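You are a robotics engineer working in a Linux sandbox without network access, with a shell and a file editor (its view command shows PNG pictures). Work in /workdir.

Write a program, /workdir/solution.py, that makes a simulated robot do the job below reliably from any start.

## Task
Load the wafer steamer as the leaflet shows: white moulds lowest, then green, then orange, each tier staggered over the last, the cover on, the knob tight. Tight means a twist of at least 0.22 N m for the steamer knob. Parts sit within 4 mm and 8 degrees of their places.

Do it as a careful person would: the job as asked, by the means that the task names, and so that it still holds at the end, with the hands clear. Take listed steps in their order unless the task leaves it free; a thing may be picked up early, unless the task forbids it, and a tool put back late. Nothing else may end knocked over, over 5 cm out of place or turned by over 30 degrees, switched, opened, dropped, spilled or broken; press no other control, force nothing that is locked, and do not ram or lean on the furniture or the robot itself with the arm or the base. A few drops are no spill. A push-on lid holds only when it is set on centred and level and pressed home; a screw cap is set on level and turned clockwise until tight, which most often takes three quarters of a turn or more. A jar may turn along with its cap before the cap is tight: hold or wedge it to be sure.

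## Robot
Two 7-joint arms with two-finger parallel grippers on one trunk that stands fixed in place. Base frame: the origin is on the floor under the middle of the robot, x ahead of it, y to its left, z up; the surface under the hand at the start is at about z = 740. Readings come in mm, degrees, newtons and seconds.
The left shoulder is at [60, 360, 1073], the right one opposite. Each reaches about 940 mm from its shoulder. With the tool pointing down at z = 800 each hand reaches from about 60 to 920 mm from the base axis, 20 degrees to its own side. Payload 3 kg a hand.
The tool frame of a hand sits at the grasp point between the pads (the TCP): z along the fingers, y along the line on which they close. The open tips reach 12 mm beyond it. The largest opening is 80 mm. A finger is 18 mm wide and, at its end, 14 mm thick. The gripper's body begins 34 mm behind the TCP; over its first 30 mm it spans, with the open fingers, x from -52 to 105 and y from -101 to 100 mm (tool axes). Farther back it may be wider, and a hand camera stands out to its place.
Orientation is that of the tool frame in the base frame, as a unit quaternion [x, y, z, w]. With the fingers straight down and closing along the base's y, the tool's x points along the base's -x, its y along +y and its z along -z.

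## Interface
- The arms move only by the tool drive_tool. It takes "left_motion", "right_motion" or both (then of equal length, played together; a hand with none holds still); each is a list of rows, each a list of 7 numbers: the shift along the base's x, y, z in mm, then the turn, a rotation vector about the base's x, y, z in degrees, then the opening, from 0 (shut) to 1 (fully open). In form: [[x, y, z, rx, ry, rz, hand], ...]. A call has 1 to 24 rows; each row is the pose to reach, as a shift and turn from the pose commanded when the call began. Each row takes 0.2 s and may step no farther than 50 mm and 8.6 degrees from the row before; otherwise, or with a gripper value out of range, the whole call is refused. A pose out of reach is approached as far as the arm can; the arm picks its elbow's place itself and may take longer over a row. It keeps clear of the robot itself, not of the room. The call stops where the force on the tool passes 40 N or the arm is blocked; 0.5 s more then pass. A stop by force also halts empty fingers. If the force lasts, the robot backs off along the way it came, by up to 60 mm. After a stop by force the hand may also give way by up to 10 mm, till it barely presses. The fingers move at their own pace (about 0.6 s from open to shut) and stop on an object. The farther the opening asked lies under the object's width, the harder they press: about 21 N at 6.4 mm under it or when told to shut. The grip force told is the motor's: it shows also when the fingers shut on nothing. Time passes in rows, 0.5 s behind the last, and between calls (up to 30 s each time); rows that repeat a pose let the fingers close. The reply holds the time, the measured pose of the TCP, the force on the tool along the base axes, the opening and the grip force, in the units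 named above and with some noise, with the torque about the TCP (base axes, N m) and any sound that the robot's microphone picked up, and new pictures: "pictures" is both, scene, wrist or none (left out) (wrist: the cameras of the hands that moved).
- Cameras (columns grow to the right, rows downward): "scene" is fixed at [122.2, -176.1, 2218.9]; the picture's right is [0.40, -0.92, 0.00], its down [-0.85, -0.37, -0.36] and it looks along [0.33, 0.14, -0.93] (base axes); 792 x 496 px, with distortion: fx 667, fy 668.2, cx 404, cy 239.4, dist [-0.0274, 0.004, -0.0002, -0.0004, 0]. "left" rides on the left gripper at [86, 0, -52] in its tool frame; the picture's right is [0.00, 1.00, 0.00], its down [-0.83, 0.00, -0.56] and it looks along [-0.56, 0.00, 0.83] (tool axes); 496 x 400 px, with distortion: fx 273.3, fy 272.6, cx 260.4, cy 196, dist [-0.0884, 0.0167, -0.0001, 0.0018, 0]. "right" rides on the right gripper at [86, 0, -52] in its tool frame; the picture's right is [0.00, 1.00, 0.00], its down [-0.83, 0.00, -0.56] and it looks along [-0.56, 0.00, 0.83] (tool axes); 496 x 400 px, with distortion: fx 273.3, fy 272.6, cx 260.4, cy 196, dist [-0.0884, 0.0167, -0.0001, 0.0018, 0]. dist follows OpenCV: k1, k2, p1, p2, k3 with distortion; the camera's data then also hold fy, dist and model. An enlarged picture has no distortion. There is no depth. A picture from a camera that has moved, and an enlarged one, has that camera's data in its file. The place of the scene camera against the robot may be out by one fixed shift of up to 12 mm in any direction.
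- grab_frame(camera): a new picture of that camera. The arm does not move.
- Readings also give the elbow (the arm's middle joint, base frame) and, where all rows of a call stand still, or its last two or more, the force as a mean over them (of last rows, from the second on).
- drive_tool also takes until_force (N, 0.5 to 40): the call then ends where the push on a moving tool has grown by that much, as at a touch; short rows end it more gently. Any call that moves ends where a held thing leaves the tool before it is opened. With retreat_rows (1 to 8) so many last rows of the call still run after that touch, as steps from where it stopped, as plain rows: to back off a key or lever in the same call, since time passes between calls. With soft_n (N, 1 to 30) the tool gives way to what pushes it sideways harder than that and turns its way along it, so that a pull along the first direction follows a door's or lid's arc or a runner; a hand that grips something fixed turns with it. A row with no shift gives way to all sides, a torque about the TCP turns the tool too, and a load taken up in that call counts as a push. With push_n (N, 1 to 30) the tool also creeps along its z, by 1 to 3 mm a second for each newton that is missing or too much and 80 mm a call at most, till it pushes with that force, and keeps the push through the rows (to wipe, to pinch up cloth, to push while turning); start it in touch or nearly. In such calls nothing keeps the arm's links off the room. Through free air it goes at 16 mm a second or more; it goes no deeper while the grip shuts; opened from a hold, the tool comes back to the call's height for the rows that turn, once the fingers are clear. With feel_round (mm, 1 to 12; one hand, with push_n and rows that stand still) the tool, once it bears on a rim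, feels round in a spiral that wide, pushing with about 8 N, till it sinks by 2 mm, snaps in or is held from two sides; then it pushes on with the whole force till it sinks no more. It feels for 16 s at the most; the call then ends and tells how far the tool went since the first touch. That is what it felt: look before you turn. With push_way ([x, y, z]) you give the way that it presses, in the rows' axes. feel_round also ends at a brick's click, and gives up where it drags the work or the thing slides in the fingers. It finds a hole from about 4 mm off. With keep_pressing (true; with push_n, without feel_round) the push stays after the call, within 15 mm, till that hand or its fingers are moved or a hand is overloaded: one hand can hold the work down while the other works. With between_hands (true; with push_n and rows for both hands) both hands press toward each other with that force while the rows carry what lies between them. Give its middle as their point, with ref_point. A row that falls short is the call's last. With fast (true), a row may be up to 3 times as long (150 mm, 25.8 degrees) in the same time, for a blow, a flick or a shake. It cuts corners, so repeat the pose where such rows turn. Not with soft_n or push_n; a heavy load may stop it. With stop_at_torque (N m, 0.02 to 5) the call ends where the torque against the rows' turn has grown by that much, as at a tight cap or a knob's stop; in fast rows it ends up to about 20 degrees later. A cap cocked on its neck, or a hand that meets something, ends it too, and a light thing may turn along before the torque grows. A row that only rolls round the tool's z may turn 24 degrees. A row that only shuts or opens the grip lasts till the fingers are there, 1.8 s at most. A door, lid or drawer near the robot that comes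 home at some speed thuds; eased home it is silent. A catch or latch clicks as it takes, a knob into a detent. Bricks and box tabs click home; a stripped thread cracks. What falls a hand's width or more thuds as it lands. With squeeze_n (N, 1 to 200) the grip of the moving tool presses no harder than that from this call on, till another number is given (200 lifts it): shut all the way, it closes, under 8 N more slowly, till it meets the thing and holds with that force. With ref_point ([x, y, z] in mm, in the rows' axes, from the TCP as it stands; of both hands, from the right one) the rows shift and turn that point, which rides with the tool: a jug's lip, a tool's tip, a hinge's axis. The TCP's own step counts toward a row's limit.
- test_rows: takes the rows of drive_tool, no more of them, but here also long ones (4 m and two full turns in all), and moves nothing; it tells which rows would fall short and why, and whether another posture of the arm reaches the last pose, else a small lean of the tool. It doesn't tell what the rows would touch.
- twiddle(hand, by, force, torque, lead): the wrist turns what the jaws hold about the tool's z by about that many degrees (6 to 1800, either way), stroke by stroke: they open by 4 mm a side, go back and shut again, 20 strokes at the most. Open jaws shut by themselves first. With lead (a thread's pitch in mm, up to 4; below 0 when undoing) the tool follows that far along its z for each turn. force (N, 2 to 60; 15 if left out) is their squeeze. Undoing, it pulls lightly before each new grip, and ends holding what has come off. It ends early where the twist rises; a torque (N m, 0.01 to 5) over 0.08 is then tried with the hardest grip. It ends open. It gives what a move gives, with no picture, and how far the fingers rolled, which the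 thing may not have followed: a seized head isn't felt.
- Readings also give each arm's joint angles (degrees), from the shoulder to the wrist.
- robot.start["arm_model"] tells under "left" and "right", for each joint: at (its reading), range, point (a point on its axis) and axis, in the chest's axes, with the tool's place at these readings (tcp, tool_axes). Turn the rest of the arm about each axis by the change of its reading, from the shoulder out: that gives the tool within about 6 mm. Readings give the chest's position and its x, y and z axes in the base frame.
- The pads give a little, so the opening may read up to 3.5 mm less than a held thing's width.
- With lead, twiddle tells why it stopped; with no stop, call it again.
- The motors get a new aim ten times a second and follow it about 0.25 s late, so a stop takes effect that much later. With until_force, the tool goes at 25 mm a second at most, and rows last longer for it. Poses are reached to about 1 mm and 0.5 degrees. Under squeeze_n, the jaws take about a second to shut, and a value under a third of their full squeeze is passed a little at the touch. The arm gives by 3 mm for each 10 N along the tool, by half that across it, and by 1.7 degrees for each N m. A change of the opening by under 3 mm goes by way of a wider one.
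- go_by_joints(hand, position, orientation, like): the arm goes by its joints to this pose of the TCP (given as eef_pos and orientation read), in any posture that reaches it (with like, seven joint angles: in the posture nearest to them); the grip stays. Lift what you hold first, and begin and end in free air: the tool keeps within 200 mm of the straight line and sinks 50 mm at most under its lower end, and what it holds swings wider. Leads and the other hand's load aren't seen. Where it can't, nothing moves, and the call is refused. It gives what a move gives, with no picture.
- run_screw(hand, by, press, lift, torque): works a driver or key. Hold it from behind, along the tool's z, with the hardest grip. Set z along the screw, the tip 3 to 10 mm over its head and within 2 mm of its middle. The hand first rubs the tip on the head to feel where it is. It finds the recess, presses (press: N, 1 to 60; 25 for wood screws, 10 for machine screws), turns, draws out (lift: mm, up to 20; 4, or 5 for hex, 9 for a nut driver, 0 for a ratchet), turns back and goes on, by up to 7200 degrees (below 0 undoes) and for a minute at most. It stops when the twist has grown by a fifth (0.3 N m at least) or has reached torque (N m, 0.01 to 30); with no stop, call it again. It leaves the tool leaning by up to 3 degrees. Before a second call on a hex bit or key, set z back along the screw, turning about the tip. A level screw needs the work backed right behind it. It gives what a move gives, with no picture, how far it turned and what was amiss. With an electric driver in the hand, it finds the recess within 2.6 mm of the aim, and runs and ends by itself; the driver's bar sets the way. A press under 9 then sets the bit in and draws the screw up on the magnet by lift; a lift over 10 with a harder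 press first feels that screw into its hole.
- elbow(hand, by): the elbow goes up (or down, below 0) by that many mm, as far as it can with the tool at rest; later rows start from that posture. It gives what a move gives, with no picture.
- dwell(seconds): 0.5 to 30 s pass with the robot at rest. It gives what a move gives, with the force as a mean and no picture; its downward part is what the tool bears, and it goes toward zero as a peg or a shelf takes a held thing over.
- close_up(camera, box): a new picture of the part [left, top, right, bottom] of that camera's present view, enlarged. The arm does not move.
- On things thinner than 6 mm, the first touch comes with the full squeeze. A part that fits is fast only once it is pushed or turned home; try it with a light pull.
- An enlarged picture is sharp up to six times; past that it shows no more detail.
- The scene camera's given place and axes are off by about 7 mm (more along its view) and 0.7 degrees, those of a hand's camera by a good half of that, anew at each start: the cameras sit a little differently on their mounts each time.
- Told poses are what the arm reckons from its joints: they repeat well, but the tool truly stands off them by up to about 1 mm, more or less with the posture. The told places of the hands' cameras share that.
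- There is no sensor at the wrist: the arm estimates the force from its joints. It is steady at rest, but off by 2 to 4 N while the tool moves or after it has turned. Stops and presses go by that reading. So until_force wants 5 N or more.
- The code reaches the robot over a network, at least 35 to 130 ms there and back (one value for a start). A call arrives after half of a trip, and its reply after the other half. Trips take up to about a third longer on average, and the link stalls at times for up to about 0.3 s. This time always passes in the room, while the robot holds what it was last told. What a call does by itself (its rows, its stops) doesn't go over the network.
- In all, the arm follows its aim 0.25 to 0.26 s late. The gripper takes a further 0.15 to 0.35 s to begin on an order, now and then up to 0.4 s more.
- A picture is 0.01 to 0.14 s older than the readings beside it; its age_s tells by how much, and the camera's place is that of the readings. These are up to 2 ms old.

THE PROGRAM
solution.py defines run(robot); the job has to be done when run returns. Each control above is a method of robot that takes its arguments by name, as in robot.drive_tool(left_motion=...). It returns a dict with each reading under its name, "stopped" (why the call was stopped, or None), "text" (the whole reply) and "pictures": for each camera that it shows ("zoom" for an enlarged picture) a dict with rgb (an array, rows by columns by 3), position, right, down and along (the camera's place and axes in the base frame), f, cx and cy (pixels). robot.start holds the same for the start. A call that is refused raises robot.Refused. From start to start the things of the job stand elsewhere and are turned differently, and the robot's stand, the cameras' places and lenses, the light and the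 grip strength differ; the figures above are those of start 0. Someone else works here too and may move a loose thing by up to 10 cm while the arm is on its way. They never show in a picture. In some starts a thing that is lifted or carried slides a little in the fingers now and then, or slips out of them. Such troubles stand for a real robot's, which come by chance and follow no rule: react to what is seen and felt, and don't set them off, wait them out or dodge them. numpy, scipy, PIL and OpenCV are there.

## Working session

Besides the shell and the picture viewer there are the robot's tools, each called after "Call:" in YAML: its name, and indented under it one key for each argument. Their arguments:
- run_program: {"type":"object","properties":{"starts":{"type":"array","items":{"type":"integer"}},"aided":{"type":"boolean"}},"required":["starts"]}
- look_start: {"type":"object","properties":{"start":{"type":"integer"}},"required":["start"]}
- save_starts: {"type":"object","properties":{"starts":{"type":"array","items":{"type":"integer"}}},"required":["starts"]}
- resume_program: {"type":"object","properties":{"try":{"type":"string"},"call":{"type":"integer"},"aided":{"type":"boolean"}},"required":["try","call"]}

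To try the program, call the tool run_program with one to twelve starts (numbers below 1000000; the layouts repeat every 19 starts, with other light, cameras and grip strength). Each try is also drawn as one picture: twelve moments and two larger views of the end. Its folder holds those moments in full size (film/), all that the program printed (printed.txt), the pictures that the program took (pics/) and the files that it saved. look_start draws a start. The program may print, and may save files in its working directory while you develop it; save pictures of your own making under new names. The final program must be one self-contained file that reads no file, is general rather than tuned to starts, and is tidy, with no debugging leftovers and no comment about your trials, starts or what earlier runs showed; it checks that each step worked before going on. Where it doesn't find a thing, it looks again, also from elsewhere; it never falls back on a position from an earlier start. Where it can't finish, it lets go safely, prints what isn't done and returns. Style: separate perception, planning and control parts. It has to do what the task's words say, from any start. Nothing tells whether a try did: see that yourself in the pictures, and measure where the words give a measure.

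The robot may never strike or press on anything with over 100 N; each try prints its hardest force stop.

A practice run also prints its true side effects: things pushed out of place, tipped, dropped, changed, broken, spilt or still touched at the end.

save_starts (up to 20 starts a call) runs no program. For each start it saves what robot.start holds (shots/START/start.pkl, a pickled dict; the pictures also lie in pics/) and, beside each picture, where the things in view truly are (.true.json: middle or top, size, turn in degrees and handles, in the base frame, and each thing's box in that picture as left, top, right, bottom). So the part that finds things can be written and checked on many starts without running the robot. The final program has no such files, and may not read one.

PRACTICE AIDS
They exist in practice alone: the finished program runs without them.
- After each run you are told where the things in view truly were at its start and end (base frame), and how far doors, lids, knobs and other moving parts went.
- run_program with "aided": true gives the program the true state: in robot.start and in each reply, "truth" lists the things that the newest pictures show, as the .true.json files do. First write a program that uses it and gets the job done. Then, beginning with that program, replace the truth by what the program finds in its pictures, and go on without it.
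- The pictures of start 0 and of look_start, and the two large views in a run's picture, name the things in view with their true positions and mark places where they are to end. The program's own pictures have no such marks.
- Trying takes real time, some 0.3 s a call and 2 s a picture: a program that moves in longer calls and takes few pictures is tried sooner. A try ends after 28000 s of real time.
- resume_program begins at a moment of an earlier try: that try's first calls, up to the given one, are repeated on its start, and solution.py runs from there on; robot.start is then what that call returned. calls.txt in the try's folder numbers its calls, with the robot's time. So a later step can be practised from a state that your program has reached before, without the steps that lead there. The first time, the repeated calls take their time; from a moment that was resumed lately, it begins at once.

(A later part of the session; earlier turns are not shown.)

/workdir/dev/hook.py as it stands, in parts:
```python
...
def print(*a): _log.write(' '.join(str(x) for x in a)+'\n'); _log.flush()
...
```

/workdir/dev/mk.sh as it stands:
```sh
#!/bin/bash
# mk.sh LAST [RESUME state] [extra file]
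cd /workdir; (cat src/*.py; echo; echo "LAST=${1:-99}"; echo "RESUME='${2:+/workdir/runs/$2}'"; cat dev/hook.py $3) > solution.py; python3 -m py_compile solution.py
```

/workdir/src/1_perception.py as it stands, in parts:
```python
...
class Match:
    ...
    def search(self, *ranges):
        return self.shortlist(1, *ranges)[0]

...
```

```bash
cd /workdir && cat dev/mont.py; cat dev/hook.py; cat dev/lib.py | head -50
```

```text
import sys,cv2,numpy as np
def mont(files,out,cols=2,scale=1.0):
    ims=[cv2.imread(f) if isinstance(f,str) else f for f in files]
    h=max(i.shape[0] for i in ims);w=max(i.shape[1] for i in ims)
    rows=(len(ims)+cols-1)//cols
    M=np.zeros((rows*h,cols*w,3),np.uint8)
    for k,i in enumerate(ims):
        y,x=(k//cols)*h,(k%cols)*w
        M[y:y+i.shape[0],x:x+i.shape[1]]=i
        if isinstance(files[k],str): cv2.putText(M,files[k].split('/')[-1][:-4],(x+3,y+14),0,0.5,(0,255,255),1)
    if scale!=1: M=cv2.resize(M,None,fx=scale,fy=scale,interpolation=cv2.INTER_AREA if scale<1 else cv2.INTER_CUBIC)
    cv2.imwrite(out,M)
if __name__=='__main__':
    mont(sys.argv[4:],sys.argv[1],int(sys.argv[2]),float(sys.argv[3]))


# ---------------- development wrapper ----------------
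import pickle, sys, traceback, time, os
_log=open('log.txt','w'); _n=[0]; _pic=[0]; _truth=[None]
def print(*a): _log.write(' '.join(str(x) for x in a)+'\n'); _log.flush()
np.set_printoptions(precision=2,suppress=True,linewidth=200)
class _Spy:
    def __init__(s,r): s.r=r; s.start=r.start; s.Refused=r.Refused
    def __getattr__(s,name):
        def f(**kw):
            _n[0]+=1
            r=getattr(s.r,name)(**kw)
            if r.get('pictures'):
                _pic[0]+=1; print(f'  #{_n[0]} picture {_pic[0]} {name}')
                if r.get('truth'): pickle.dump(r['truth'],open(f'fits/{_pic[0]:03d}.truth','wb'))
                return r
            side=kw.get('hand') or ('left' if 'left_motion' in kw else 'right')
            g=lambda k:r.get(side+'_'+k)
            o={k:v for k,v in kw.items() if 'motion' not in k}
            known=('time','left_','right_','chest','left joints','right joints')
            extra=[l for l in r['text'].split('\n') if not l.startswith(known)]
            print(f"  #{_n[0]} {r.get('time')} {side[0]} {g('eef_pos')} F{g('force')} Tz{(g('wrist_torque') or [0])[-1]} w{g('width')}/{g('gripper_force')} q{[round(x) for x in g('joint angles') or []]}".replace(', ',','),o or '',extra or '')
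            return r
        return f
def _draw(m,size=400,pad=1.2):
    px,n=m.trace(np.zeros((1,6)));px=px[0];seen=sample(m.view.clear,px)>.99
    q=px[seen] if seen.sum()>3 else px
    c=(q.min(0)+q.max(0))/2;h=(q.max(0)-q.min(0)).max()/2*pad;S=size/2/h
    M=np.array([[S,0,size/2-S*c[0]],[0,S,size/2-S*c[1]]])
    im=cv2.warpAffine(np.ascontiguousarray(m.view.colours.rgb[...,::-1]).astype('u1'),M,(size,size),flags=cv2.INTER_CUBIC)
    for p,s in zip(px,seen): cv2.circle(im,tuple(np.clip(np.round(M@[*p,1]),-9999,9999).astype(int).tolist()),1,(255,0,255) if s else (0,0,0),-1)
    cv2.putText(im,f'{m.support:.2f} {m.visible:.2f}',(3,size-5),0,.5,(0,255,255));return im
os.makedirs('fits',exist_ok=True)
def _watch(name):
    f=globals()[name]
    def g(view,*a,**k):
        m=f(view,*a,**k); base=f'fits/{_pic[0]:03d}_{name[4:]}'
        while os.path.exists(base+'.pkl'): base+='+'
        pickle.dump((dict(view.picture,rgb=None),view.position,view.axes,np.packbits(view.clear>0),[getattr(x,'name',x) if isinstance(x,Kind) else x for x in a if not isinstance(x,Part)],_pic[0]),open(base+'.pkl','wb'))
        if isinstance(m,Match):
            cv2.imwrite(base+'.jpg',_draw(m)); print('  FIT',_pic[0],name,m.position,f'yaw {m.yaw:.1f} lean {np.degrees(m.rotation[:2,2])} sup {m.support:.2f} vis {m.visible:.2f}')
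        else: print('  FIT',_pic[0],name,m and (m.position,round(m.yaw,1)))
        return m
    globals()[name]=g
for _k in [k for k in globals() if k.startswith('fit_') and k!='fit_perched']: _watch(_k)
_fp=find_perched
def find_perched(views,kind,supports,z):
    t=time.process_time(); r=_fp(views,kind,supports,z); w=_job[0].world
    _P(open(f'fits/{_pic[0]:03d}_perched.pk','wb')).dump(([(dict(v.picture,rgb=np.asarray(v.picture['rgb'],'u1')),v.position,v.axes,np.packbits(v.clear>0)) for v in views],kind,supports,z,w))
    print('  PERCHED',_pic[0],kind.name,f'{time.process_time()-t:.0f}s',[(p.colour,p.position.round().tolist(),np.round(p.lean[:2]).tolist()) for p in r if not w.explains(p,11)][:3],'explained',sum(w.explains(p,11) for p in r))
    return r
_fq=fit_perched
def fit_perched(views,part):
    t=time.process_time(); m=_fq(views,part)
    _P(open(f'fits/{_pic[0]:03d}_fallen.pk','wb')).dump(([(dict(v.picture,rgb=np.asarray(v.picture['rgb'],'u1')),v.position,v.axes,np.packbits(v.clear>0)) for v in views],part,None,None,None))
    cv2.imwrite(f'fits/{_pic[0]:03d}_fallen.jpg',np.hstack([_draw(replace(m,view=v)) for v in views]))
    print('  FALLEN',_pic[0],f'{time.process_time()-t:.0f}s',part.position,'->',m.position,f'lean {m.lean:.1f} sup {m.support:.2f} vis {m.visible:.2f}'); return m
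_job=[None]
_fs=filling_shift
def filling_shift(view,position):
    r=_fs(view,position); print('  FIT',_pic[0],'filling',np.round(r,2)); return r
_wr=Arm.wring
def _w(s):
    t=_wr(s); print('  TWIST',round(t,2)); return t
Arm.wring=_w
_hold=Arm.hold
def _h(s,*a):
    _hold(s,*a); l=s.load; t=l.pose_for(np.zeros(3),0.).tilt
    print('  HOLD',l.kind.name,tool_rotation(0.,s.pose.tilt)@l.offset,f'tilt {t:.1f} (tool {s.pose.tilt:.1f}, yaw {s.pose.yaw:.0f}) roll {np.degrees(l.rotation[1,2]):.1f}')
Arm.hold=_h
class _P(pickle.Pickler):
    def persistent_id(s,o):
        if isinstance(o,Kind): return o.name.upper()
        if isinstance(o,_Spy): return '_robot'
        if isinstance(o,type) and globals().get(o.__name__) is o and o.__module__==__name__: return o.__name__
class _U(pickle.Unpickler):
    def persistent_load(s,i): return globals()[i]
def run(robot):
    global _robot
    _robot=_Spy(robot); first=0; t0=time.time()
    if RESUME: first,job=_U(open(RESUME,'rb')).load(); globals().get('patch',id)(job)
    else: job=Job(_robot)
    _job[0]=job; job.__dict__.setdefault('taken',None); job.__dict__.setdefault('carrier',job.busy_arm)
    try:
        for k,step in list(enumerate(job.steps()))[first:LAST]:
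            _P(open(f'state{k}.pkl','wb')).dump((k,job)); print('STEP',k,step[0],'after call',_n[0],'real',round(time.time()-t0),'cpu',round(time.process_time()))
            if not job.attempt(*step): sys.stdout.write('GAVE UP '+step[0]); print('GAVE UP'); break
            if k==0:
                for a in job.arms: print('  CAL',a.side,a.mounting_error,round(a.table_z,2))
                print('  MAP',[(p.kind.name if not p.tints else colour_name(p.tints),*p.position[:2].round().astype(int).tolist()) for p in job.world.parts],job.world.sides,job.world.backdrop.min(0,initial=9999),job.world.backdrop.max(0,initial=-9999))
                cv2.imwrite('table.png',job.world.table.astype('u1')*255)
        _P(open(f'state_end.pkl','wb')).dump((LAST if LAST<99 else len(job.steps()),job)); print('END after call',_n[0],'real',round(time.time()-t0))
        if 'extra' in globals(): extra(job,_robot)
        elif LAST==99: job.attempt('finish',job.finish,())
    except Exception: print('FAILED',traceback.format_exc()); sys.stdout.write(traceback.format_exc()[-600:])
import pickle,os,json,time,sys
sys.path.insert(0,'/workdir/dev')
from mont import mont
def draw(m,size=400,pad=1.25):
    px,n=m.trace(np.zeros((1,6)));px=px[0];seen=sample(m.view.clear,px)>.99
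    q=px[seen] if seen.sum()>3 else px
    c=(q.min(0)+q.max(0))/2;h=(q.max(0)-q.min(0)).max()/2*pad;S=size/2/h
    M=np.array([[S,0,size/2-S*c[0]],[0,S,size/2-S*c[1]]])
    im=cv2.warpAffine(np.ascontiguousarray(m.view.colours.rgb[...,::-1]).astype('u1'),M,(size,size),flags=cv2.INTER_CUBIC)
    for p,s in zip(px,seen): cv2.circle(im,tuple(np.clip(np.round(M@[*p,1]),-9999,9999).astype(int).tolist()),1,(255,0,255) if s else (0,0,0),-1)
    cv2.putText(im,f'{m.support:.2f} {m.visible:.2f}',(3,size-5),0,.5,(0,255,255));return im
class _U(pickle.Unpickler):
    def persistent_load(s,i): return globals().get(i)
def state(f): return _U(open('/workdir/runs/'+f,'rb')).load()[1]
np.set_printoptions(precision=2,suppress=True,linewidth=200)
def loadfit(run,name):
    """the view and arguments of a logged fit"""
    pic,pos,axes,clear,args,n=pickle.load(open(f'/workdir/runs/{run}/fits/{name}.pkl','rb'))
    import glob
    fs=sorted(glob.glob(f'/workdir/runs/{run}/pics/*.png'),key=lambda f:int(os.path.basename(f).split('_')[0]))
    fs=[f for f in fs if not os.path.basename(f).startswith('000')]
    pic['rgb']=cv2.imread(fs[n-1])[...,::-1].copy()
    v=View(pic,np.zeros(6)); v.position,v.axes=pos,axes
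    v.clear=np.unpackbits(clear)[:v.clear.size].reshape(v.clear.shape).astype('f4')
    return v,[globals()[a.upper()] if isinstance(a,str) and a.upper() in globals() else a for a in args]
def picview(run,name,err=np.zeros(6)):
    p=json.load(open(f'/workdir/runs/{run}/pics/{name}.json'))
    p={k:(np.array(v,float) if isinstance(v,list) else v) for k,v in p.items()}
    p['rgb']=cv2.imread(f'/workdir/runs/{run}/pics/{name}.png')[...,::-1].copy()
    return View(p,err)
def picnames(run): return [os.path.basename(f)[:-4] for f in sorted(glob.glob(f'/workdir/runs/{run}/pics/*.png'),key=lambda f:int(os.path.basename(f).split('_')[0])) if not os.path.basename(f).startswith('000')]
def handview(run,name,err=np.zeros(6),margin=4.):
    v=picview(run,name,err); p=v.picture
    y=p['right']; a=p['along']; d=p['down']
    x=-0.562*a-0.827*d; z=0.827*a-0.562*d; R=np.column_stack([x,y,z])
    return v.behind(hand_solids(p['position']-R@CAMERA_MOUNT,R,80.,margin))
def recal(run,side):
    names=picnames(run); names=names[:names.index([n for n in names if 'zoom' in n][0])-1]
    views=[handview(run,n) for n in names if side in n]
    return calibrate(views,740.),views
```

```bash
cd /workdir/runs/044_start541/pics && python /workdir/dev/mont.py /tmp/m541.png 4 0.75 142_left.png 154_left.png 156_left.png 166_left.png 179_left.png 191_left.png 193_left.png 197_zoom.png 200_zoom.png 202_left.png 208_left.png 210_left.png 212_left.png 218_zoom.png 226_left.png 228_left.png; sed -n 110,202p ../calls.txt | awk '{printf "%s:%s:%s ", $1,$2,substr($4,1,5)}'
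```

```text
110:277.2:drive 111:278.4:drive 112:281.7:drive 113:282.7:drive 114:284.5:drive 115:288.6:drive 116:289.4:drive 117:291.3:drive 118:293.3:drive 119:295.0:drive 120:296.9:drive 121:297.8:drive 122:297.9:close 123:300.9:drive 124:302.2:drive 125:303.6:drive 126:305.6:drive 127:306.4:drive 128:308.1:drive 129:309.0:drive 130:320.7:drive 131:321.5:drive 132:321.7:close 133:323.3:drive 134:324.1:drive 135:324.3:close 136:327.8:drive 137:328.6:drive 138:330.2:drive 139:332.4:drive 140:334.4:drive 141:336.2:drive 142:337.1:drive 143:337.2:close 144:341.2:drive 145:344.2:drive 146:345.5:drive 147:347.3:drive 148:350.7:drive 149:351.6:drive 150:353.4:drive 151:355.5:drive 152:357.2:drive 153:359.0:drive 154:359.8:drive 155:360.0:close 156:364.7:drive 157:366.1:drive 158:368.8:drive 159:371.3:drive 160:372.1:drive 161:373.8:drive 162:374.6:drive 163:383.8:drive 164:384.6:drive 165:384.8:close 166:386.4:drive 167:387.3:drive 168:387.5:close 169:393.8:drive 170:394.6:drive 171:397.4:drive 172:398.3:drive 173:404.9:drive 174:405.7:drive 175:406.5:drive 176:409.2:drive 177:410.0:drive 178:415.5:drive 179:416.4:drive 180:418.2:drive 181:420.5:drive 182:422.0:drive 183:423.9:drive 184:424.7:drive 185:424.9:close 186:432.2:drive 187:433.2:drive 188:435.5:drive 189:436.8:drive 190:438.4:drive 191:442.4:drive 192:443.3:drive 193:446.0:drive 194:446.8:drive 195:450.1:drive 196:450.9:drive 197:453.9:drive 198:454.8:drive 199:458.3:drive 200:459.2:drive 201:461.9:drive 202:466.4:drive 
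```

View /tmp/m541.png

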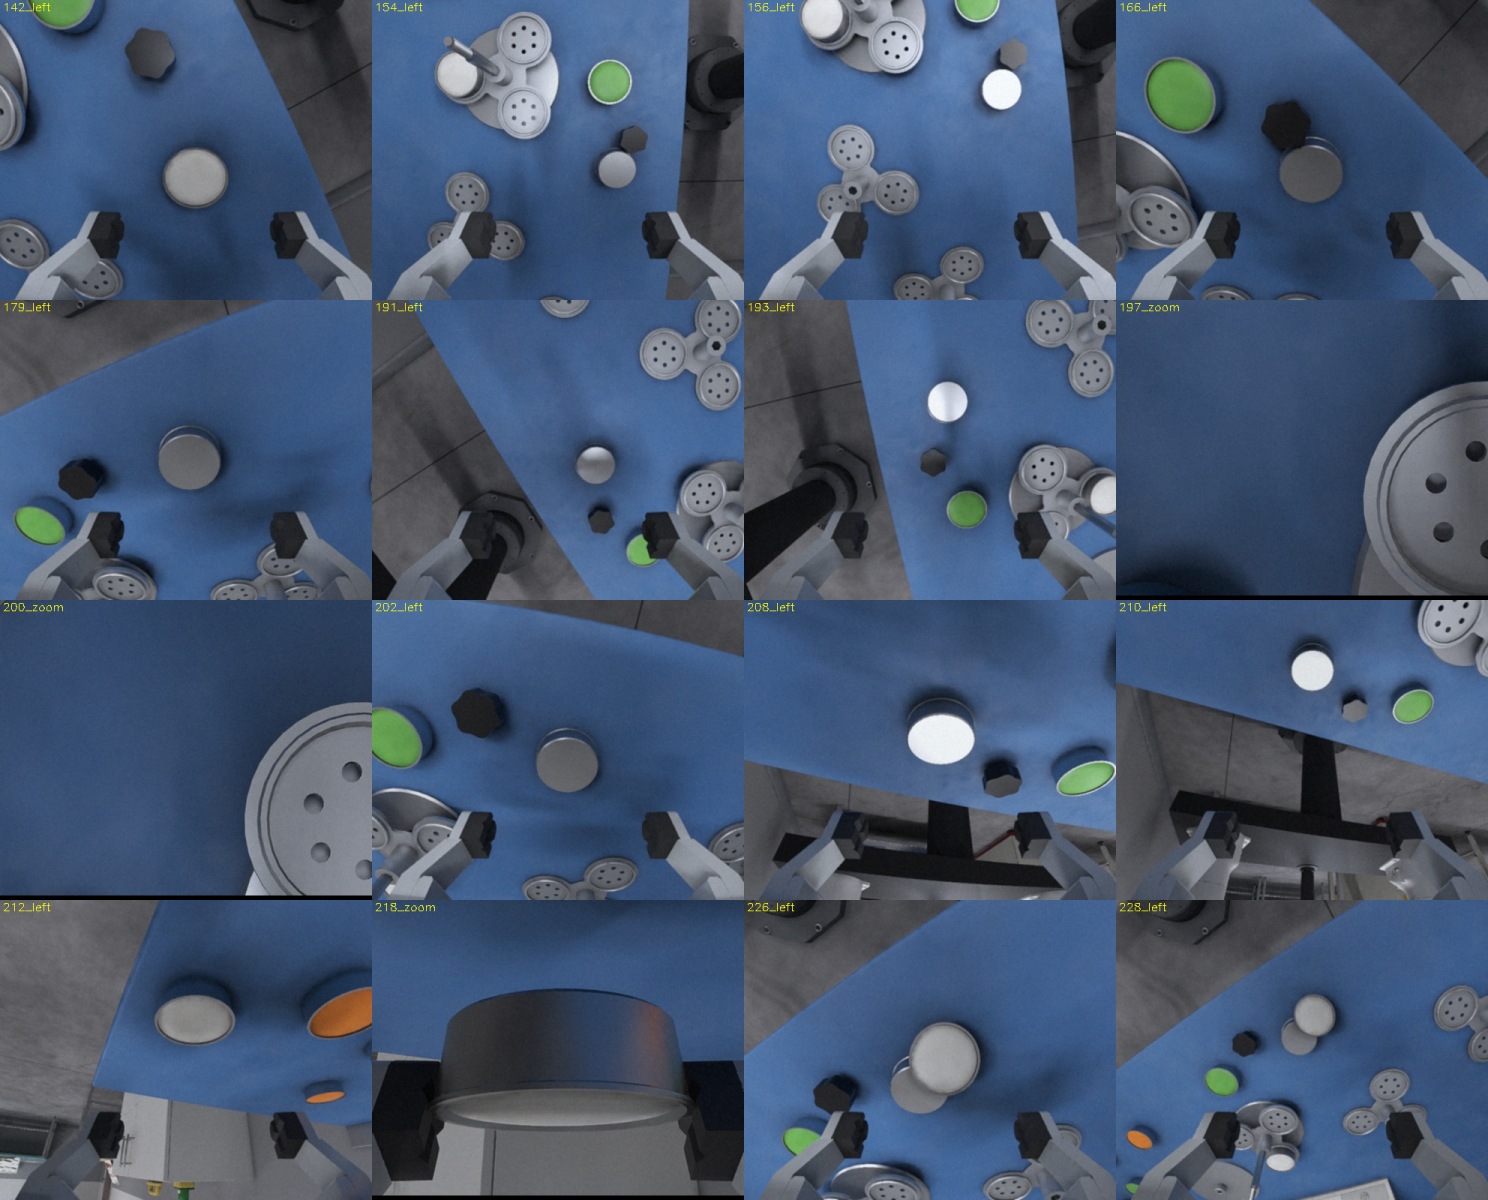

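```bash
cd /workdir/runs/044_start541/pics && python /workdir/dev/mont.py /tmp/m541.png 3 1 134_zoom.png 149_zoom.png 160_zoom.png 163_zoom.png 172_zoom.png 185_zoom.png; ls /workdir/runs/044_start545/pics | grep png | tail -62 | tr '\n' ' '; echo; sed -n 400,544p /workdir/runs/044_start545/calls.txt | awk '{printf "%s:%s:%s ", $1,$2,substr($4,1,2)}'
```

```text
356_zoom.png 358_right.png 360_zoom.png 367_zoom.png 369_right.png 375_zoom.png 377_right.png 379_zoom.png 385_zoom.png 388_right.png 391_zoom.png 393_right.png 398_right.png 400_right.png 405_right.png 407_right.png 410_zoom.png 413_right.png 419_zoom.png 428_right.png 430_right.png 434_zoom.png 437_zoom.png 440_zoom.png 443_zoom.png 446_zoom.png 449_zoom.png 452_zoom.png 455_zoom.png 458_zoom.png 461_zoom.png 464_left.png 468_zoom.png 470_left.png 476_zoom.png 485_left.png 488_zoom.png 490_left.png 492_left.png 495_left.png 498_zoom.png 500_left.png 506_zoom.png 509_zoom.png 515_zoom.png 518_left.png 520_left.png 523_zoom.png 526_zoom.png 528_left.png 534_zoom.png 542_left.png 545_zoom.png 547_left.png 553_zoom.png 556_zoom.png 562_zoom.png 565_zoom.png 570_zoom.png 575_zoom.png 582_zoom.png 589_zoom.png 
400:789.5:dr 401:789.6:cl 402:791.9:dr 403:792.6:dr 404:792.7:cl 405:794.7:dr 406:795.4:dr 407:795.5:cl 408:797.8:dr 409:798.5:dr 410:798.6:cl 411:800.2:dr 412:800.9:dr 413:801.0:cl 414:802.7:dr 415:803.5:dr 416:803.5:cl 417:805.1:dr 418:805.9:dr 419:805.9:cl 420:812.9:dr 421:818.1:dr 422:818.9:dr 423:820.4:dr 424:821.2:dr 425:821.2:cl 426:824.0:dr 427:824.8:dr 428:826.5:dr 429:828.5:dr 430:829.8:dr 431:831.6:dr 432:832.3:dr 433:832.4:cl 434:838.1:dr 435:840.2:dr 436:842.5:dr 437:845.4:dr 438:847.8:dr 439:848.7:dr 440:850.5:dr 441:853.9:dr 442:854.6:dr 443:856.2:dr 444:857.0:dr 445:857.1:cl 446:859.8:dr 447:860.5:dr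 448:863.2:dr 449:864.0:dr 450:867.2:dr 451:868.0:dr 452:869.5:dr 453:870.3:dr 454:870.4:cl 455:873.6:dr 456:874.4:dr 457:876.1:dr 458:878.0:dr 459:879.7:dr 460:881.4:dr 461:882.2:dr 462:882.2:cl 463:885.8:dr 464:886.5:dr 465:886.6:cl 466:888.1:dr 467:889.3:dr 468:912.1:tw 469:913.5:dr 470:913.5:cl 471:917.0:dr 472:919.9:dr 473:920.6:dr 474:922.2:dr 475:923.0:dr 476:940.1:dr 477:940.9:dr 478:940.9:cl 479:942.5:dr 480:943.2:dr 481:943.3:cl 482:947.3:dr 483:948.1:dr 484:949.6:dr 485:951.5:dr 486:953.1:dr 487:954.9:dr 488:955.6:dr 489:955.9:cl 490:958.7:dr 491:961.7:dr 492:962.8:dr 493:964.5:dr 494:970.5:dr 495:971.4:dr 496:972.2:dr 497:973.7:dr 498:974.5:dr 499:974.5:cl 500:978.5:dr 501:979.3:dr 502:981.0:dr 503:982.9:dr 504:984.8:dr 505:986.5:dr 506:987.2:dr 507:987.3:cl 508:990.7:dr 509:991.5:dr 510:991.5:cl 511:995.3:dr 512:996.7:dr 513:1016.3:tw 514:1017.1:dr 515:1017.1:cl 516:1019.3:dr 517:1020.1:dr 518:1020.1:cl 519:1022.4:dr 520:1087.3:tw 521:1088.0:dr 522:1088.1:cl 523:1091.0:dr 524:1164.0:tw 525:1165.2:dr 526:1165.3:cl 527:1167.8:dr 528:1169.4:dr 529:1171.7:dr 530:1173.2:dr 531:1174.0:dr 532:1174.7:dr 533:1174.8:cl 534:1177.8:dr 535:1179.4:dr 536:1181.6:dr 537:1183.1:dr 538:1183.9:dr 539:1184.6:dr 540:1184.7:cl 541:1187.6:dr 542:1189.3:dr 543:1194.7:dr 544:1195.7:dr 
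```

View /tmp/m541.png

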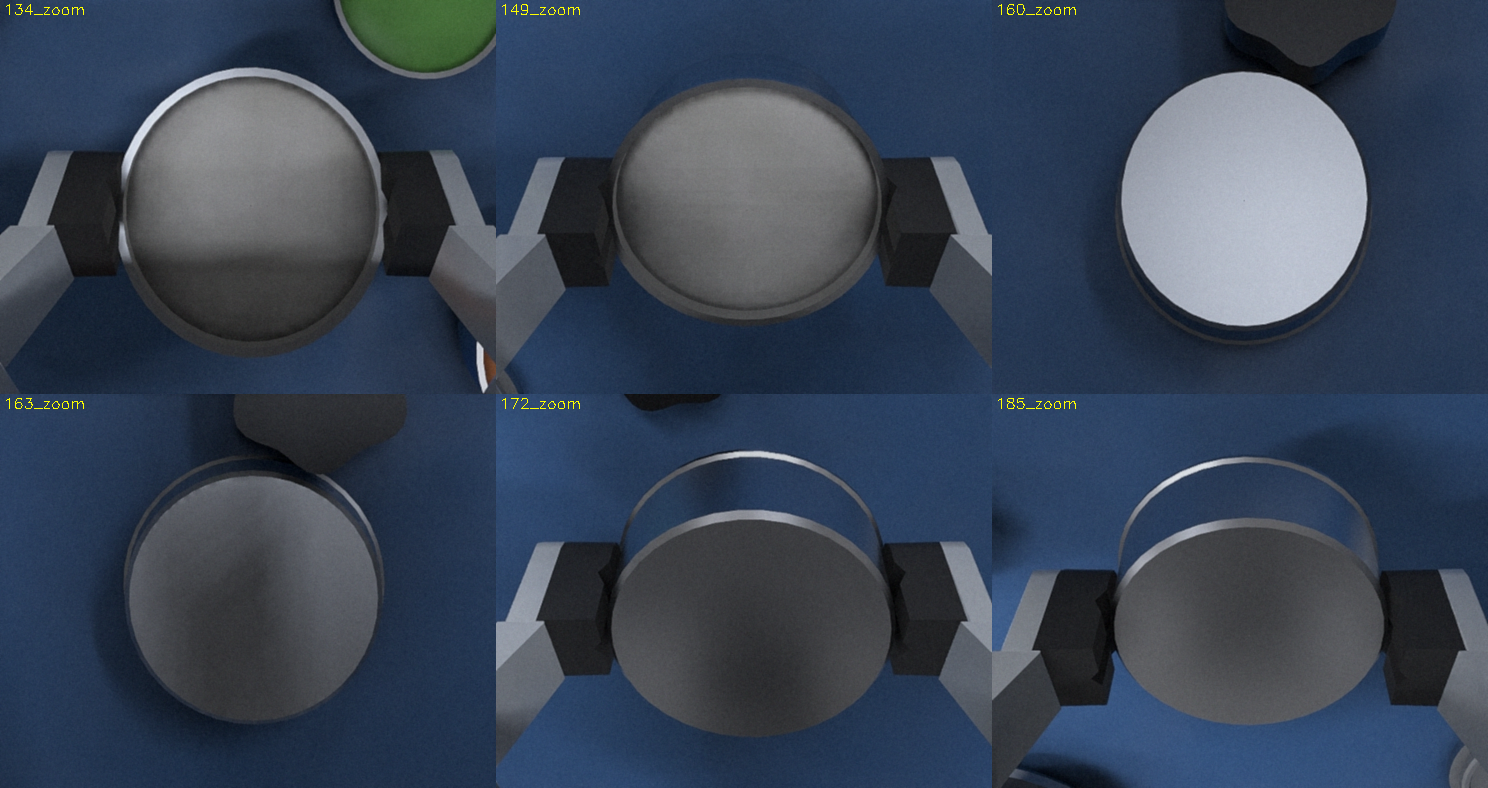

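View /workdir/runs/044_start545/film.png

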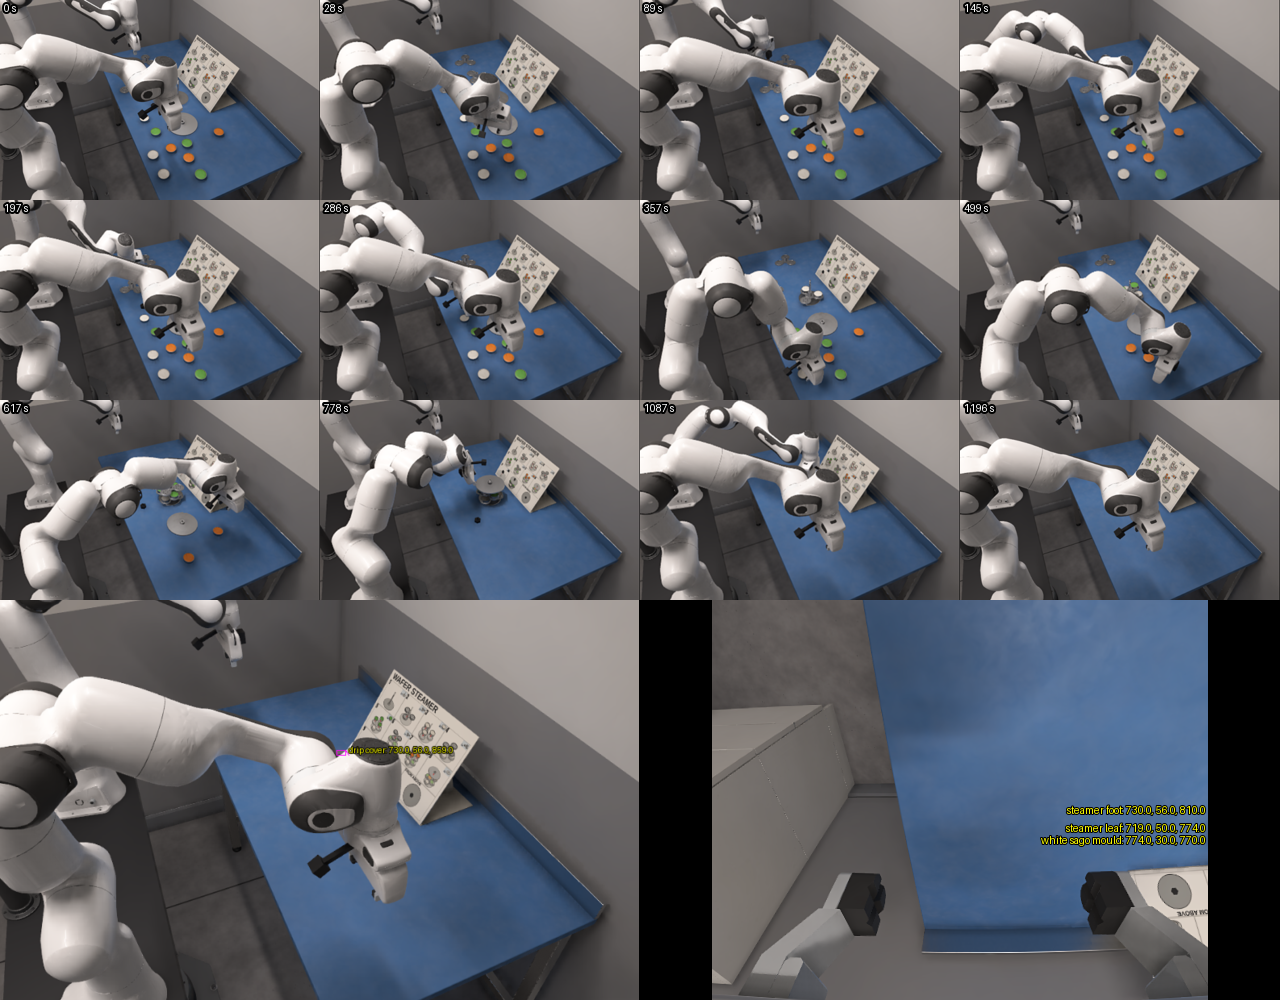

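```bash
cd /workdir/runs/044_start545/pics && python /workdir/dev/mont.py /tmp/m545.png 6 0.5 385_zoom.png 388_right.png 393_right.png 400_right.png 405_right.png 407_right.png 413_right.png 419_zoom.png 428_right.png 430_right.png 434_zoom.png 440_zoom.png 464_left.png 470_left.png 476_zoom.png 485_left.png 490_left.png 492_left.png 500_left.png 506_zoom.png 509_zoom.png 515_zoom.png 518_left.png 523_zoom.png 528_left.png 534_zoom.png 547_left.png 553_zoom.png 556_zoom.png 562_zoom.png
```

```text
(no output)
```

View /tmp/m545.png

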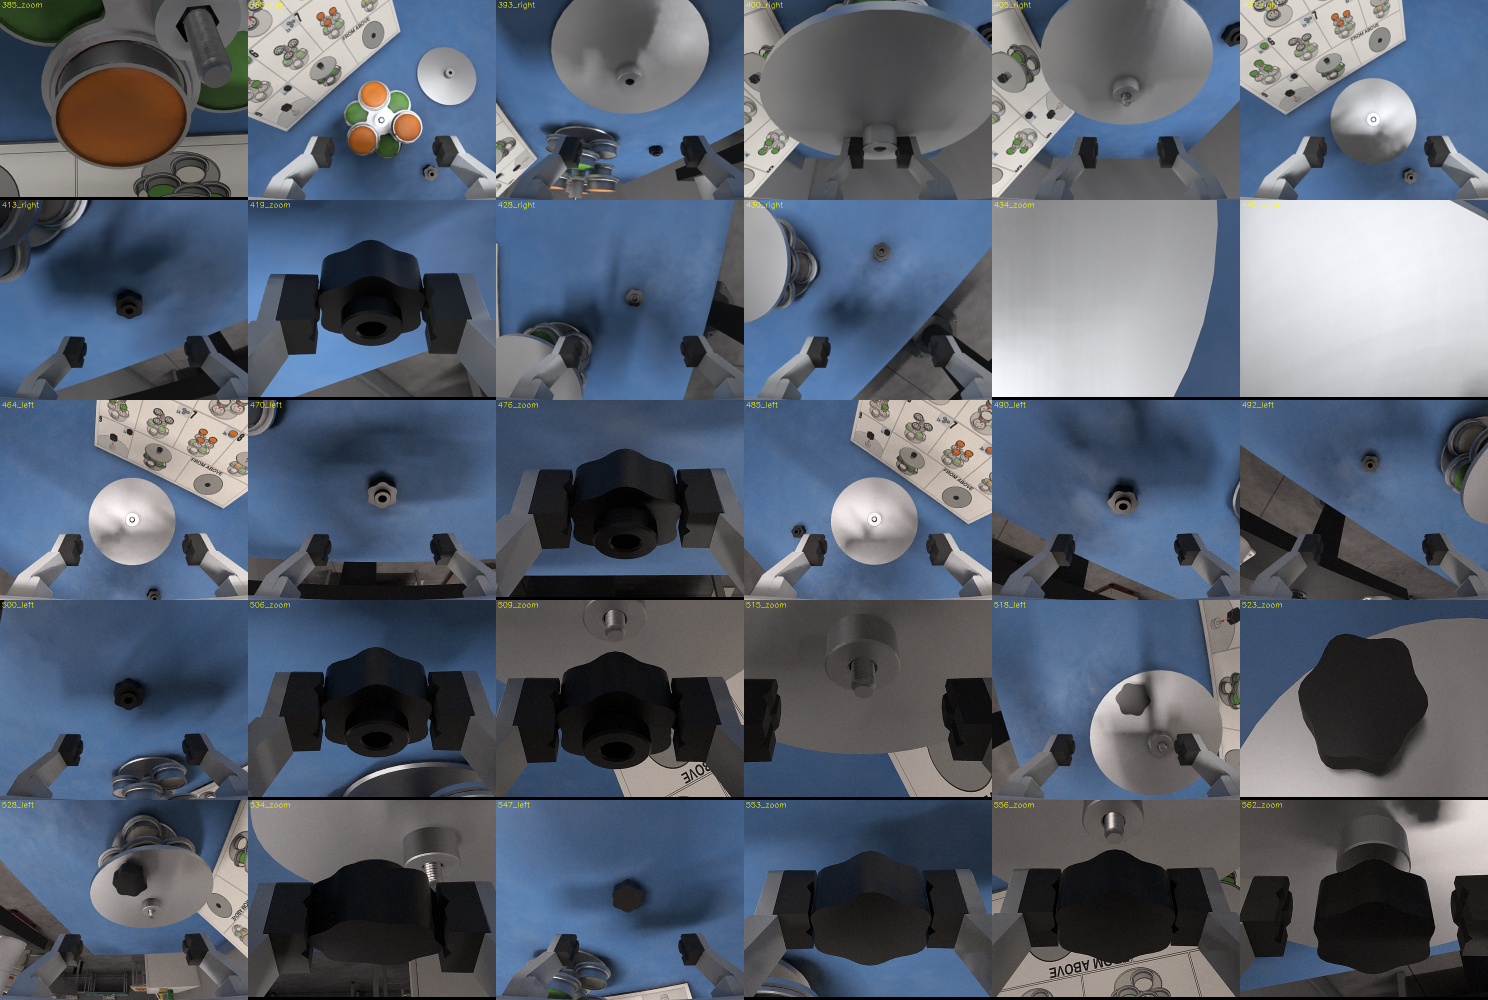

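```bash
cd /workdir && cat runs/*/log.txt runs/*/printed.txt 2>/dev/null | grep -oE "the (leaf|mould|cover|knob) left the fingers" | sort | uniq -c; grep -lE "knob left the fingers" runs/*/log.txt runs/*/printed.txt; grep -E "out of reach" runs/0[34]*/log.txt runs/0[34]*/printed.txt | cut -c1-150; python - <<'EOF'
import glob,re,collections,numpy as np
W=collections.defaultdict(list)
for f in glob.glob('/workdir/runs/0[34]*/log.txt'):
    L=open(f).read().split('\n')
    for a,b in zip(L,L[1:]):
        m=re.search(r' w([\d.]+)/([\d.]+)',a); h=re.match(r'  HOLD (\w+).*tool (-?[\d.]+)',b)
        if m and h: W[h[1]].append((float(m[1]),float(m[2]),float(h[2])))
for k,v in W.items():
    v=np.array(v); print(k,len(v),np.percentile(v[:,0],(0,1,10,50,90,99,100)).round(1),np.percentile(v[:,1],(0,50,100)))
v=np.array(W['mould'])
for t in (-24,-20,-10,0,10,20,30,44):
    s=v[abs(v[:,2]-t)<2]
    if len(s): print(t,len(s),np.percentile(s[:,0],(0,10,50,90,100)).round(1))
EOF
du -sh runs; df -h . | tail -1; free -m
```

```text
      4 the cover left the fingers
      3 the knob left the fingers
      9 the leaf left the fingers
     44 the mould left the fingers
runs/023_start2/log.txt
runs/044_start545/printed.txt
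runs/033_start47/log.txt:making room: a part or its place is out of reach
runs/033_start47/log.txt:making room: a part or its place is out of reach
runs/033_start47/log.txt:making room: a part or its place is out of reach
runs/033_start47/log.txt:making room: a part or its place is out of reach
runs/033_start47/log.txt:making room: a part or its place is out of reach
runs/033_start47/log.txt:making room: a part or its place is out of reach
runs/033_start47/log.txt:making room: a part or its place is out of reach
runs/033_start47/log.txt:making room: a part or its place is out of reach
runs/044_start545/printed.txt:knob: the right arm was held up: out of reach
runs/044_start545/printed.txt:knob: the right arm was held up: out of reach
runs/044_start545/printed.txt:knob: the left arm was held up: out of reach
leaf 110 [21.8 21.8 22.  24.5 25.2 25.3 25.4] [19.7  32.85 45.2 ]
mould 314 [50.8 50.8 51.  51.2 51.5 51.7 51.8] [19.3 32.6 45.5]
cover 34 [24.4 24.4 24.5 25.  25.5 25.6 25.6] [19.6 32.4 45.2]
knob 48 [33.3 33.3 33.4 33.7 33.8 34.1 34.1] [20.  33.  45.3]
-20 19 [51.  51.1 51.3 51.5 51.6]
-10 49 [50.9 51.  51.3 51.5 51.7]
0 79 [50.8 51.  51.2 51.5 51.8]
10 120 [50.8 50.9 51.1 51.4 51.7]
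20 33 [50.8 51.1 51.3 51.5 51.7]
30 6 [51.1 51.1 51.2 51.4 51.4]
44 3 [51.4 51.4 51.4 51.4 51.4]
5.6G	runs
/dev/vda        252G  7.5G   74G  10% /
               total        used        free      shared  buff/cache   available
Mem:            3984         372        3570          13         297        3612
Swap:              0           0           0
```

```bash
cd /workdir && cp -r src src_v042 && cat dev/ed.py dev/base.py && cat dev/e7.py | head -40 && dev/mk.sh 1
```

```text
import glob
def rep(old,new,count=1):
    hits=[f for f in sorted(glob.glob('/workdir/src/*.py')) if old in open(f).read()]
    assert len(hits)==1,(len(hits),old[:80])
    s=open(hits[0]).read(); assert count==0 or s.count(old)==count,(s.count(old),old[:80])
    open(hits[0],'w').write(s.replace(old,new))
def between(a,b,new):
    hits=[f for f in sorted(glob.glob('/workdir/src/*.py')) if a in open(f).read()]
    assert len(hits)==1,(len(hits),a)
    s=open(hits[0]).read(); assert s.count(a)==1,a
    i=s.index(a); j=s.index(b,i+len(a)) if b else len(s)
    open(hits[0],'w').write(s[:i]+new+s[j:])
import numpy as np, cv2, pickle, time
from scipy.spatial.transform import Rotation as Rot
DOWN=np.diag([-1.,1.,-1.])
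def rz(a): return Rot.from_euler('z',a,degrees=True).as_matrix()
def ry(a): return Rot.from_euler('y',a,degrees=True).as_matrix()
def att(yaw,tilt=0.):
    # yaw 0: camera on the -x side; tilt>0 raises the camera side
    return rz(yaw)@ry(tilt)@DOWN
class Arm:
    def __init__(s,robot,side,sh):
        s.r=robot;s.side=side;s.sh=sh;s.grip=1.0 if robot.start[side+'_gripper_force']<2 else 0.
        sh['last']=robot.start
    def get(s,k): return s.sh['last'][s.side+'_'+k]
    @property
    def p(s): return np.array(s.get('eef_pos'),float)
    @property
    def R(s): return Rot.from_quat(s.get('orientation')).as_matrix()
    def drive(s,rows,**kw):
        r=s.r.drive_tool(**{s.side+'_motion':[[float(v) for v in x] for x in rows]},**kw); s.sh['last']=r; return r
    def move(s,p=None,R=None,grip=None,step=45,**kw):
        p=s.p if p is None else np.array(p,float); R=s.R if R is None else R
        if grip is not None: s.grip=grip
        for _ in range(6):
            d=p-s.p; w=Rot.from_matrix(R@s.R.T).as_rotvec(degrees=True)
            n=max(1,int(np.ceil(max(np.linalg.norm(d)/step,np.linalg.norm(w)/8.3))))
            r=s.drive([[*(d*k/n),*(w*k/n),s.grip] for k in range(1,min(n,24)+1)],**kw)
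            if n<=24 or r['stopped']: break
        if r['stopped']: print(s.side,'stopped',r['stopped'])
        return r
    def close(s,grip,**kw):
        s.grip=grip; return s.drive([[0,0,0,0,0,0,grip]]*2,**kw)
    def show(s,tag=''):
        print(tag,s.side,s.get('eef_pos'),'F',s.get('force'),'T',s.get('wrist_torque'),'w',s.get('width'),s.get('gripper_force'),'q',s.get('joint angles'))
def arms(robot):
    sh={}; return Arm(robot,'left',sh),Arm(robot,'right',sh)
def view(A,target,dist,yaw,tilt,log,tag,sizes=(0,)):
    R=att(yaw,tilt); cam=np.array(target,float)-dist*R@np.array([-.562,0,.827])
    p=cam-R@np.array([86,0,-52.])
    z=max(A.p[2],p[2],930)
    A.move([*A.p[:2],z]); A.move([*p[:2],z],R); A.move(p,R); A.show(tag+f' {yaw} {tilt}')
    for s in sizes:
        if s:
            h=max(s*273/dist/2,33); r=A.r.close_up(camera=A.side,box=[int(260-h*1.24),int(196-h),int(260+h*1.24),int(196+h)]); pic=r['pictures']['zoom']
        else: pic=A.r.grab_frame(camera=A.side)['pictures'][A.side]
        log.append(dict(tag=tag,side=A.side,p=A.p,R=A.R,pic=pic,yaw=yaw,tilt=tilt,size=s))
def extra(job,robot):
    arm=min(job.arms,key=lambda a:level_distance(robot.start[a.side+'_eef_pos'],job.steamer.centre))
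    for a in job.arms:
        a.reply=robot.start; a.aim=ToolPose(a.reading('eef_pos'),-60.); a.adopt_pose()
    arm.opening=LEAF.opening; job.busy_arm=arm; s=job.steamer
    s.leaf_yaws.append(job.check_placed(arm,LEAF,s.origin(arm.table_z,COLLAR_TOP+TIER_HEIGHT),s.leaf_yaw(1)+span(7,7)))
    for step in job.steps()[7:11]:
        print('STEP',step[0]); job.attempt(*step)
```

Call:
run_program:
  starts: [545,541,403]
  aided: true

```text
start 545: the program ran to its end; ended at 96 s after 38 calls; force stops 0; side effects: none; picture: runs/045_start545/film.png
truly, at the start (base frame, mm): steamer foot middle [776.0, 38.0, 810.0], turned -175.0 degrees; steamer leaf middle [539.0, 246.0, 756.0], turned -83.0 degrees; white sago mould middle [526.0, -54.0, 749.0], turned -82.0 degrees; white sago mould middle [486.0, -416.0, 749.0], turned -170.0 degrees; white sago mould middle [480.0, -300.0, 749.0], turned -99.0 degrees; steamer leaf middle [733.0, 281.0, 756.0], turned -39.0 degrees; green sago mould middle [547.0, -170.0, 749.0], turned 124.0 degrees; green sago mould middle [663.0, -303.0, 749.0], turned 67.0 degrees; green sago mould middle [639.0, -485.0, 749.0], turned -15.0 degrees; steamer leaf middle [725.0, 499.0, 756.0], turned -81.0 degrees; orange sago mould middle [577.0, -298.0, 749.0], turned 6.0 degrees; orange sago mould middle [851.0, -305.0, 749.0], turned -126.0 degrees; orange sago mould middle [631.0, -384.0, 749.0], turned -7.0 degrees; drip cover middle [707.0, -164.0, 751.0], turned -90.0 degrees; steamer knob middle [612.0, 20.0, 750.0], turned 151.0 degrees
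truly, at the end (base frame, mm): steamer foot middle [776.0, 38.0, 810.0], turned -175.0 degrees; steamer leaf middle [539.0, 246.0, 756.0], turned -83.0 degrees; white sago mould middle [526.0, -54.0, 749.0], turned -82.0 degrees; white sago mould middle [486.0, -416.0, 749.0], turned -170.0 degrees; white sago mould middle [480.0, -300.0, 749.0], turned -99.0 degrees; steamer leaf middle [733.0, 281.0, 756.0], turned -39.0 degrees; green sago mould middle [547.0, -170.0, 749.0], turned 124.0 degrees; green sago mould middle [663.0, -303.0, 749.0], turned 67.0 degrees; green sago mould middle [639.0, -485.0, 749.0], turned -15.0 degrees; steamer leaf middle [725.0, 499.0, 756.0], turned -81.0 degrees; orange sago mould middle [577.0, -298.0, 749.0], turned 6.0 degrees; orange sago mould middle [851.0, -305.0, 749.0], turned -126.0 degrees; orange sago mould middle [631.0, -384.0, 749.0], turned -7.0 degrees; drip cover middle [707.0, -164.0, 751.0], turned -90.0 degrees; steamer knob middle [612.0, 20.0, 750.0], turned 151.0 degrees

start 541: the program ran to its end; ended at 96 s after 38 calls; force stops 0; side effects: none; picture: runs/045_start541/film.png
truly, at the start (base frame, mm): steamer foot middle [763.0, 121.0, 810.0], turned -91.0 degrees; steamer leaf middle [639.0, 321.0, 756.0], turned -83.0 degrees; white sago mould middle [678.0, -24.0, 749.0], turned -36.0 degrees; white sago mould middle [573.0, -333.0, 749.0], turned 105.0 degrees; white sago mould middle [674.0, -191.0, 749.0], turned -7.0 degrees; steamer leaf middle [827.0, 317.0, 756.0], turned 3.0 degrees; green sago mould middle [633.0, 128.0, 749.0], turned 38.0 degrees; green sago mould middle [914.0, -245.0, 749.0], turned -166.0 degrees; green sago mould middle [764.0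, -275.0, 749.0], turned -104.0 degrees; steamer leaf middle [751.0, 521.0, 756.0], turned 82.0 degrees; orange sago mould middle [654.0, -115.0, 749.0], turned 4.0 degrees; orange sago mould middle [657.0, -274.0, 749.0], turned 52.0 degrees; orange sago mould middle [815.0, -386.0, 749.0], turned 109.0 degrees; drip cover middle [854.0, -75.0, 751.0], turned -91.0 degrees; steamer knob middle [900.0, 155.0, 750.0], turned 99.0 degrees
truly, at the end (base frame, mm): steamer foot middle [763.0, 121.0, 810.0], turned -91.0 degrees; steamer leaf middle [639.0, 321.0, 756.0], turned -83.0 degrees; white sago mould middle [678.0, -24.0, 749.0], turned -36.0 degrees; white sago mould middle [573.0, -333.0, 749.0], turned 105.0 degrees; white sago mould middle [674.0, -191.0, 749.0], turned -7.0 degrees; steamer leaf middle [827.0, 317.0, 756.0], turned 3.0 degrees; green sago mould middle [633.0, 128.0, 749.0], turned 38.0 degrees; green sago mould middle [914.0, -245.0, 749.0], turned -166.0 degrees; green sago mould middle [764.0, -275.0, 749.0], turned -104.0 degrees; steamer leaf middle [751.0, 521.0, 756.0], turned 82.0 degrees; orange sago mould middle [654.0, -115.0, 749.0], turned 4.0 degrees; orange sago mould middle [657.0, -274.0, 749.0], turned 52.0 degrees; orange sago mould middle [815.0, -386.0, 749.0], turned 109.0 degrees; drip cover middle [854.0, -75.0, 751.0], turned -91.0 degrees; steamer knob middle [900.0, 155.0, 750.0], turned 99.0 degrees

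start 403: the program ran to its end; ended at 94 s after 38 calls; force stops 0; side effects: none; picture: runs/045_start403/film.png
truly, at the start (base frame, mm): steamer foot middle [666.0, 103.0, 810.0], turned -94.0 degrees; steamer leaf middle [538.0, 318.0, 756.0], turned 1.0 degrees; white sago mould middle [538.0, 38.0, 749.0], turned 63.0 degrees; white sago mould middle [567.0, -196.0, 749.0], turned -104.0 degrees; white sago mould middle [476.0, -213.0, 749.0], turned 73.0 degrees; steamer leaf middle [742.0, 317.0, 756.0], turned -56.0 degrees; green sago mould middle [494.0, -95.0, 749.0], turned -96.0 degrees; green sago mould middle [572.0, -62.0, 749.0], turned -167.0 degrees; green sago mould middle [766.0, -307.0, 749.0], turned -164.0 degrees; steamer leaf middle [562.0, 541.0, 756.0], turned 117.0 degrees; orange sago mould middle [545.0, -380.0, 749.0], turned -142.0 degrees; orange sago mould middle [655.0, -279.0, 749.0], turned 30.0 degrees; orange sago mould middle [662.0, -373.0, 749.0], turned -62.0 degrees; drip cover middle [735.0, -77.0, 751.0], turned -87.0 degrees; steamer knob middle [498.0, 175.0, 750.0], turned 11.0 degrees
truly, at the end (base frame, mm): steamer foot middle [666.0, 103.0, 810.0], turned -94.0 degrees; steamer leaf middle [538.0, 318.0, 756.0], turned 1.0 degrees; white sago mould middle [538.0, 38.0, 749.0], turned 63.0 degrees; white sago mould middle [567.0, -196.0, 749.0], turned -104.0 degrees; white sago mould middle [476.0, -213.0, 749.0], turned 73.0 degrees; steamer leaf middle [742.0, 317.0, 756.0], turned -56.0 degrees; green sago mould middle [494.0, -95.0, 749.0], turned -96.0 degrees; green sago mould middle [572.0, -62.0, 749.0], turned -167.0 degrees; green sago mould middle [766.0, -307.0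, 749.0], turned -164.0 degrees; steamer leaf middle [562.0, 541.0, 756.0], turned 117.0 degrees; orange sago mould middle [545.0, -380.0, 749.0], turned -142.0 degrees; orange sago mould middle [655.0, -279.0, 749.0], turned 30.0 degrees; orange sago mould middle [662.0, -373.0, 749.0], turned -62.0 degrees; drip cover middle [735.0, -77.0, 751.0], turned -87.0 degrees; steamer knob middle [498.0, 175.0, 750.0], turned 11.0 degrees
```

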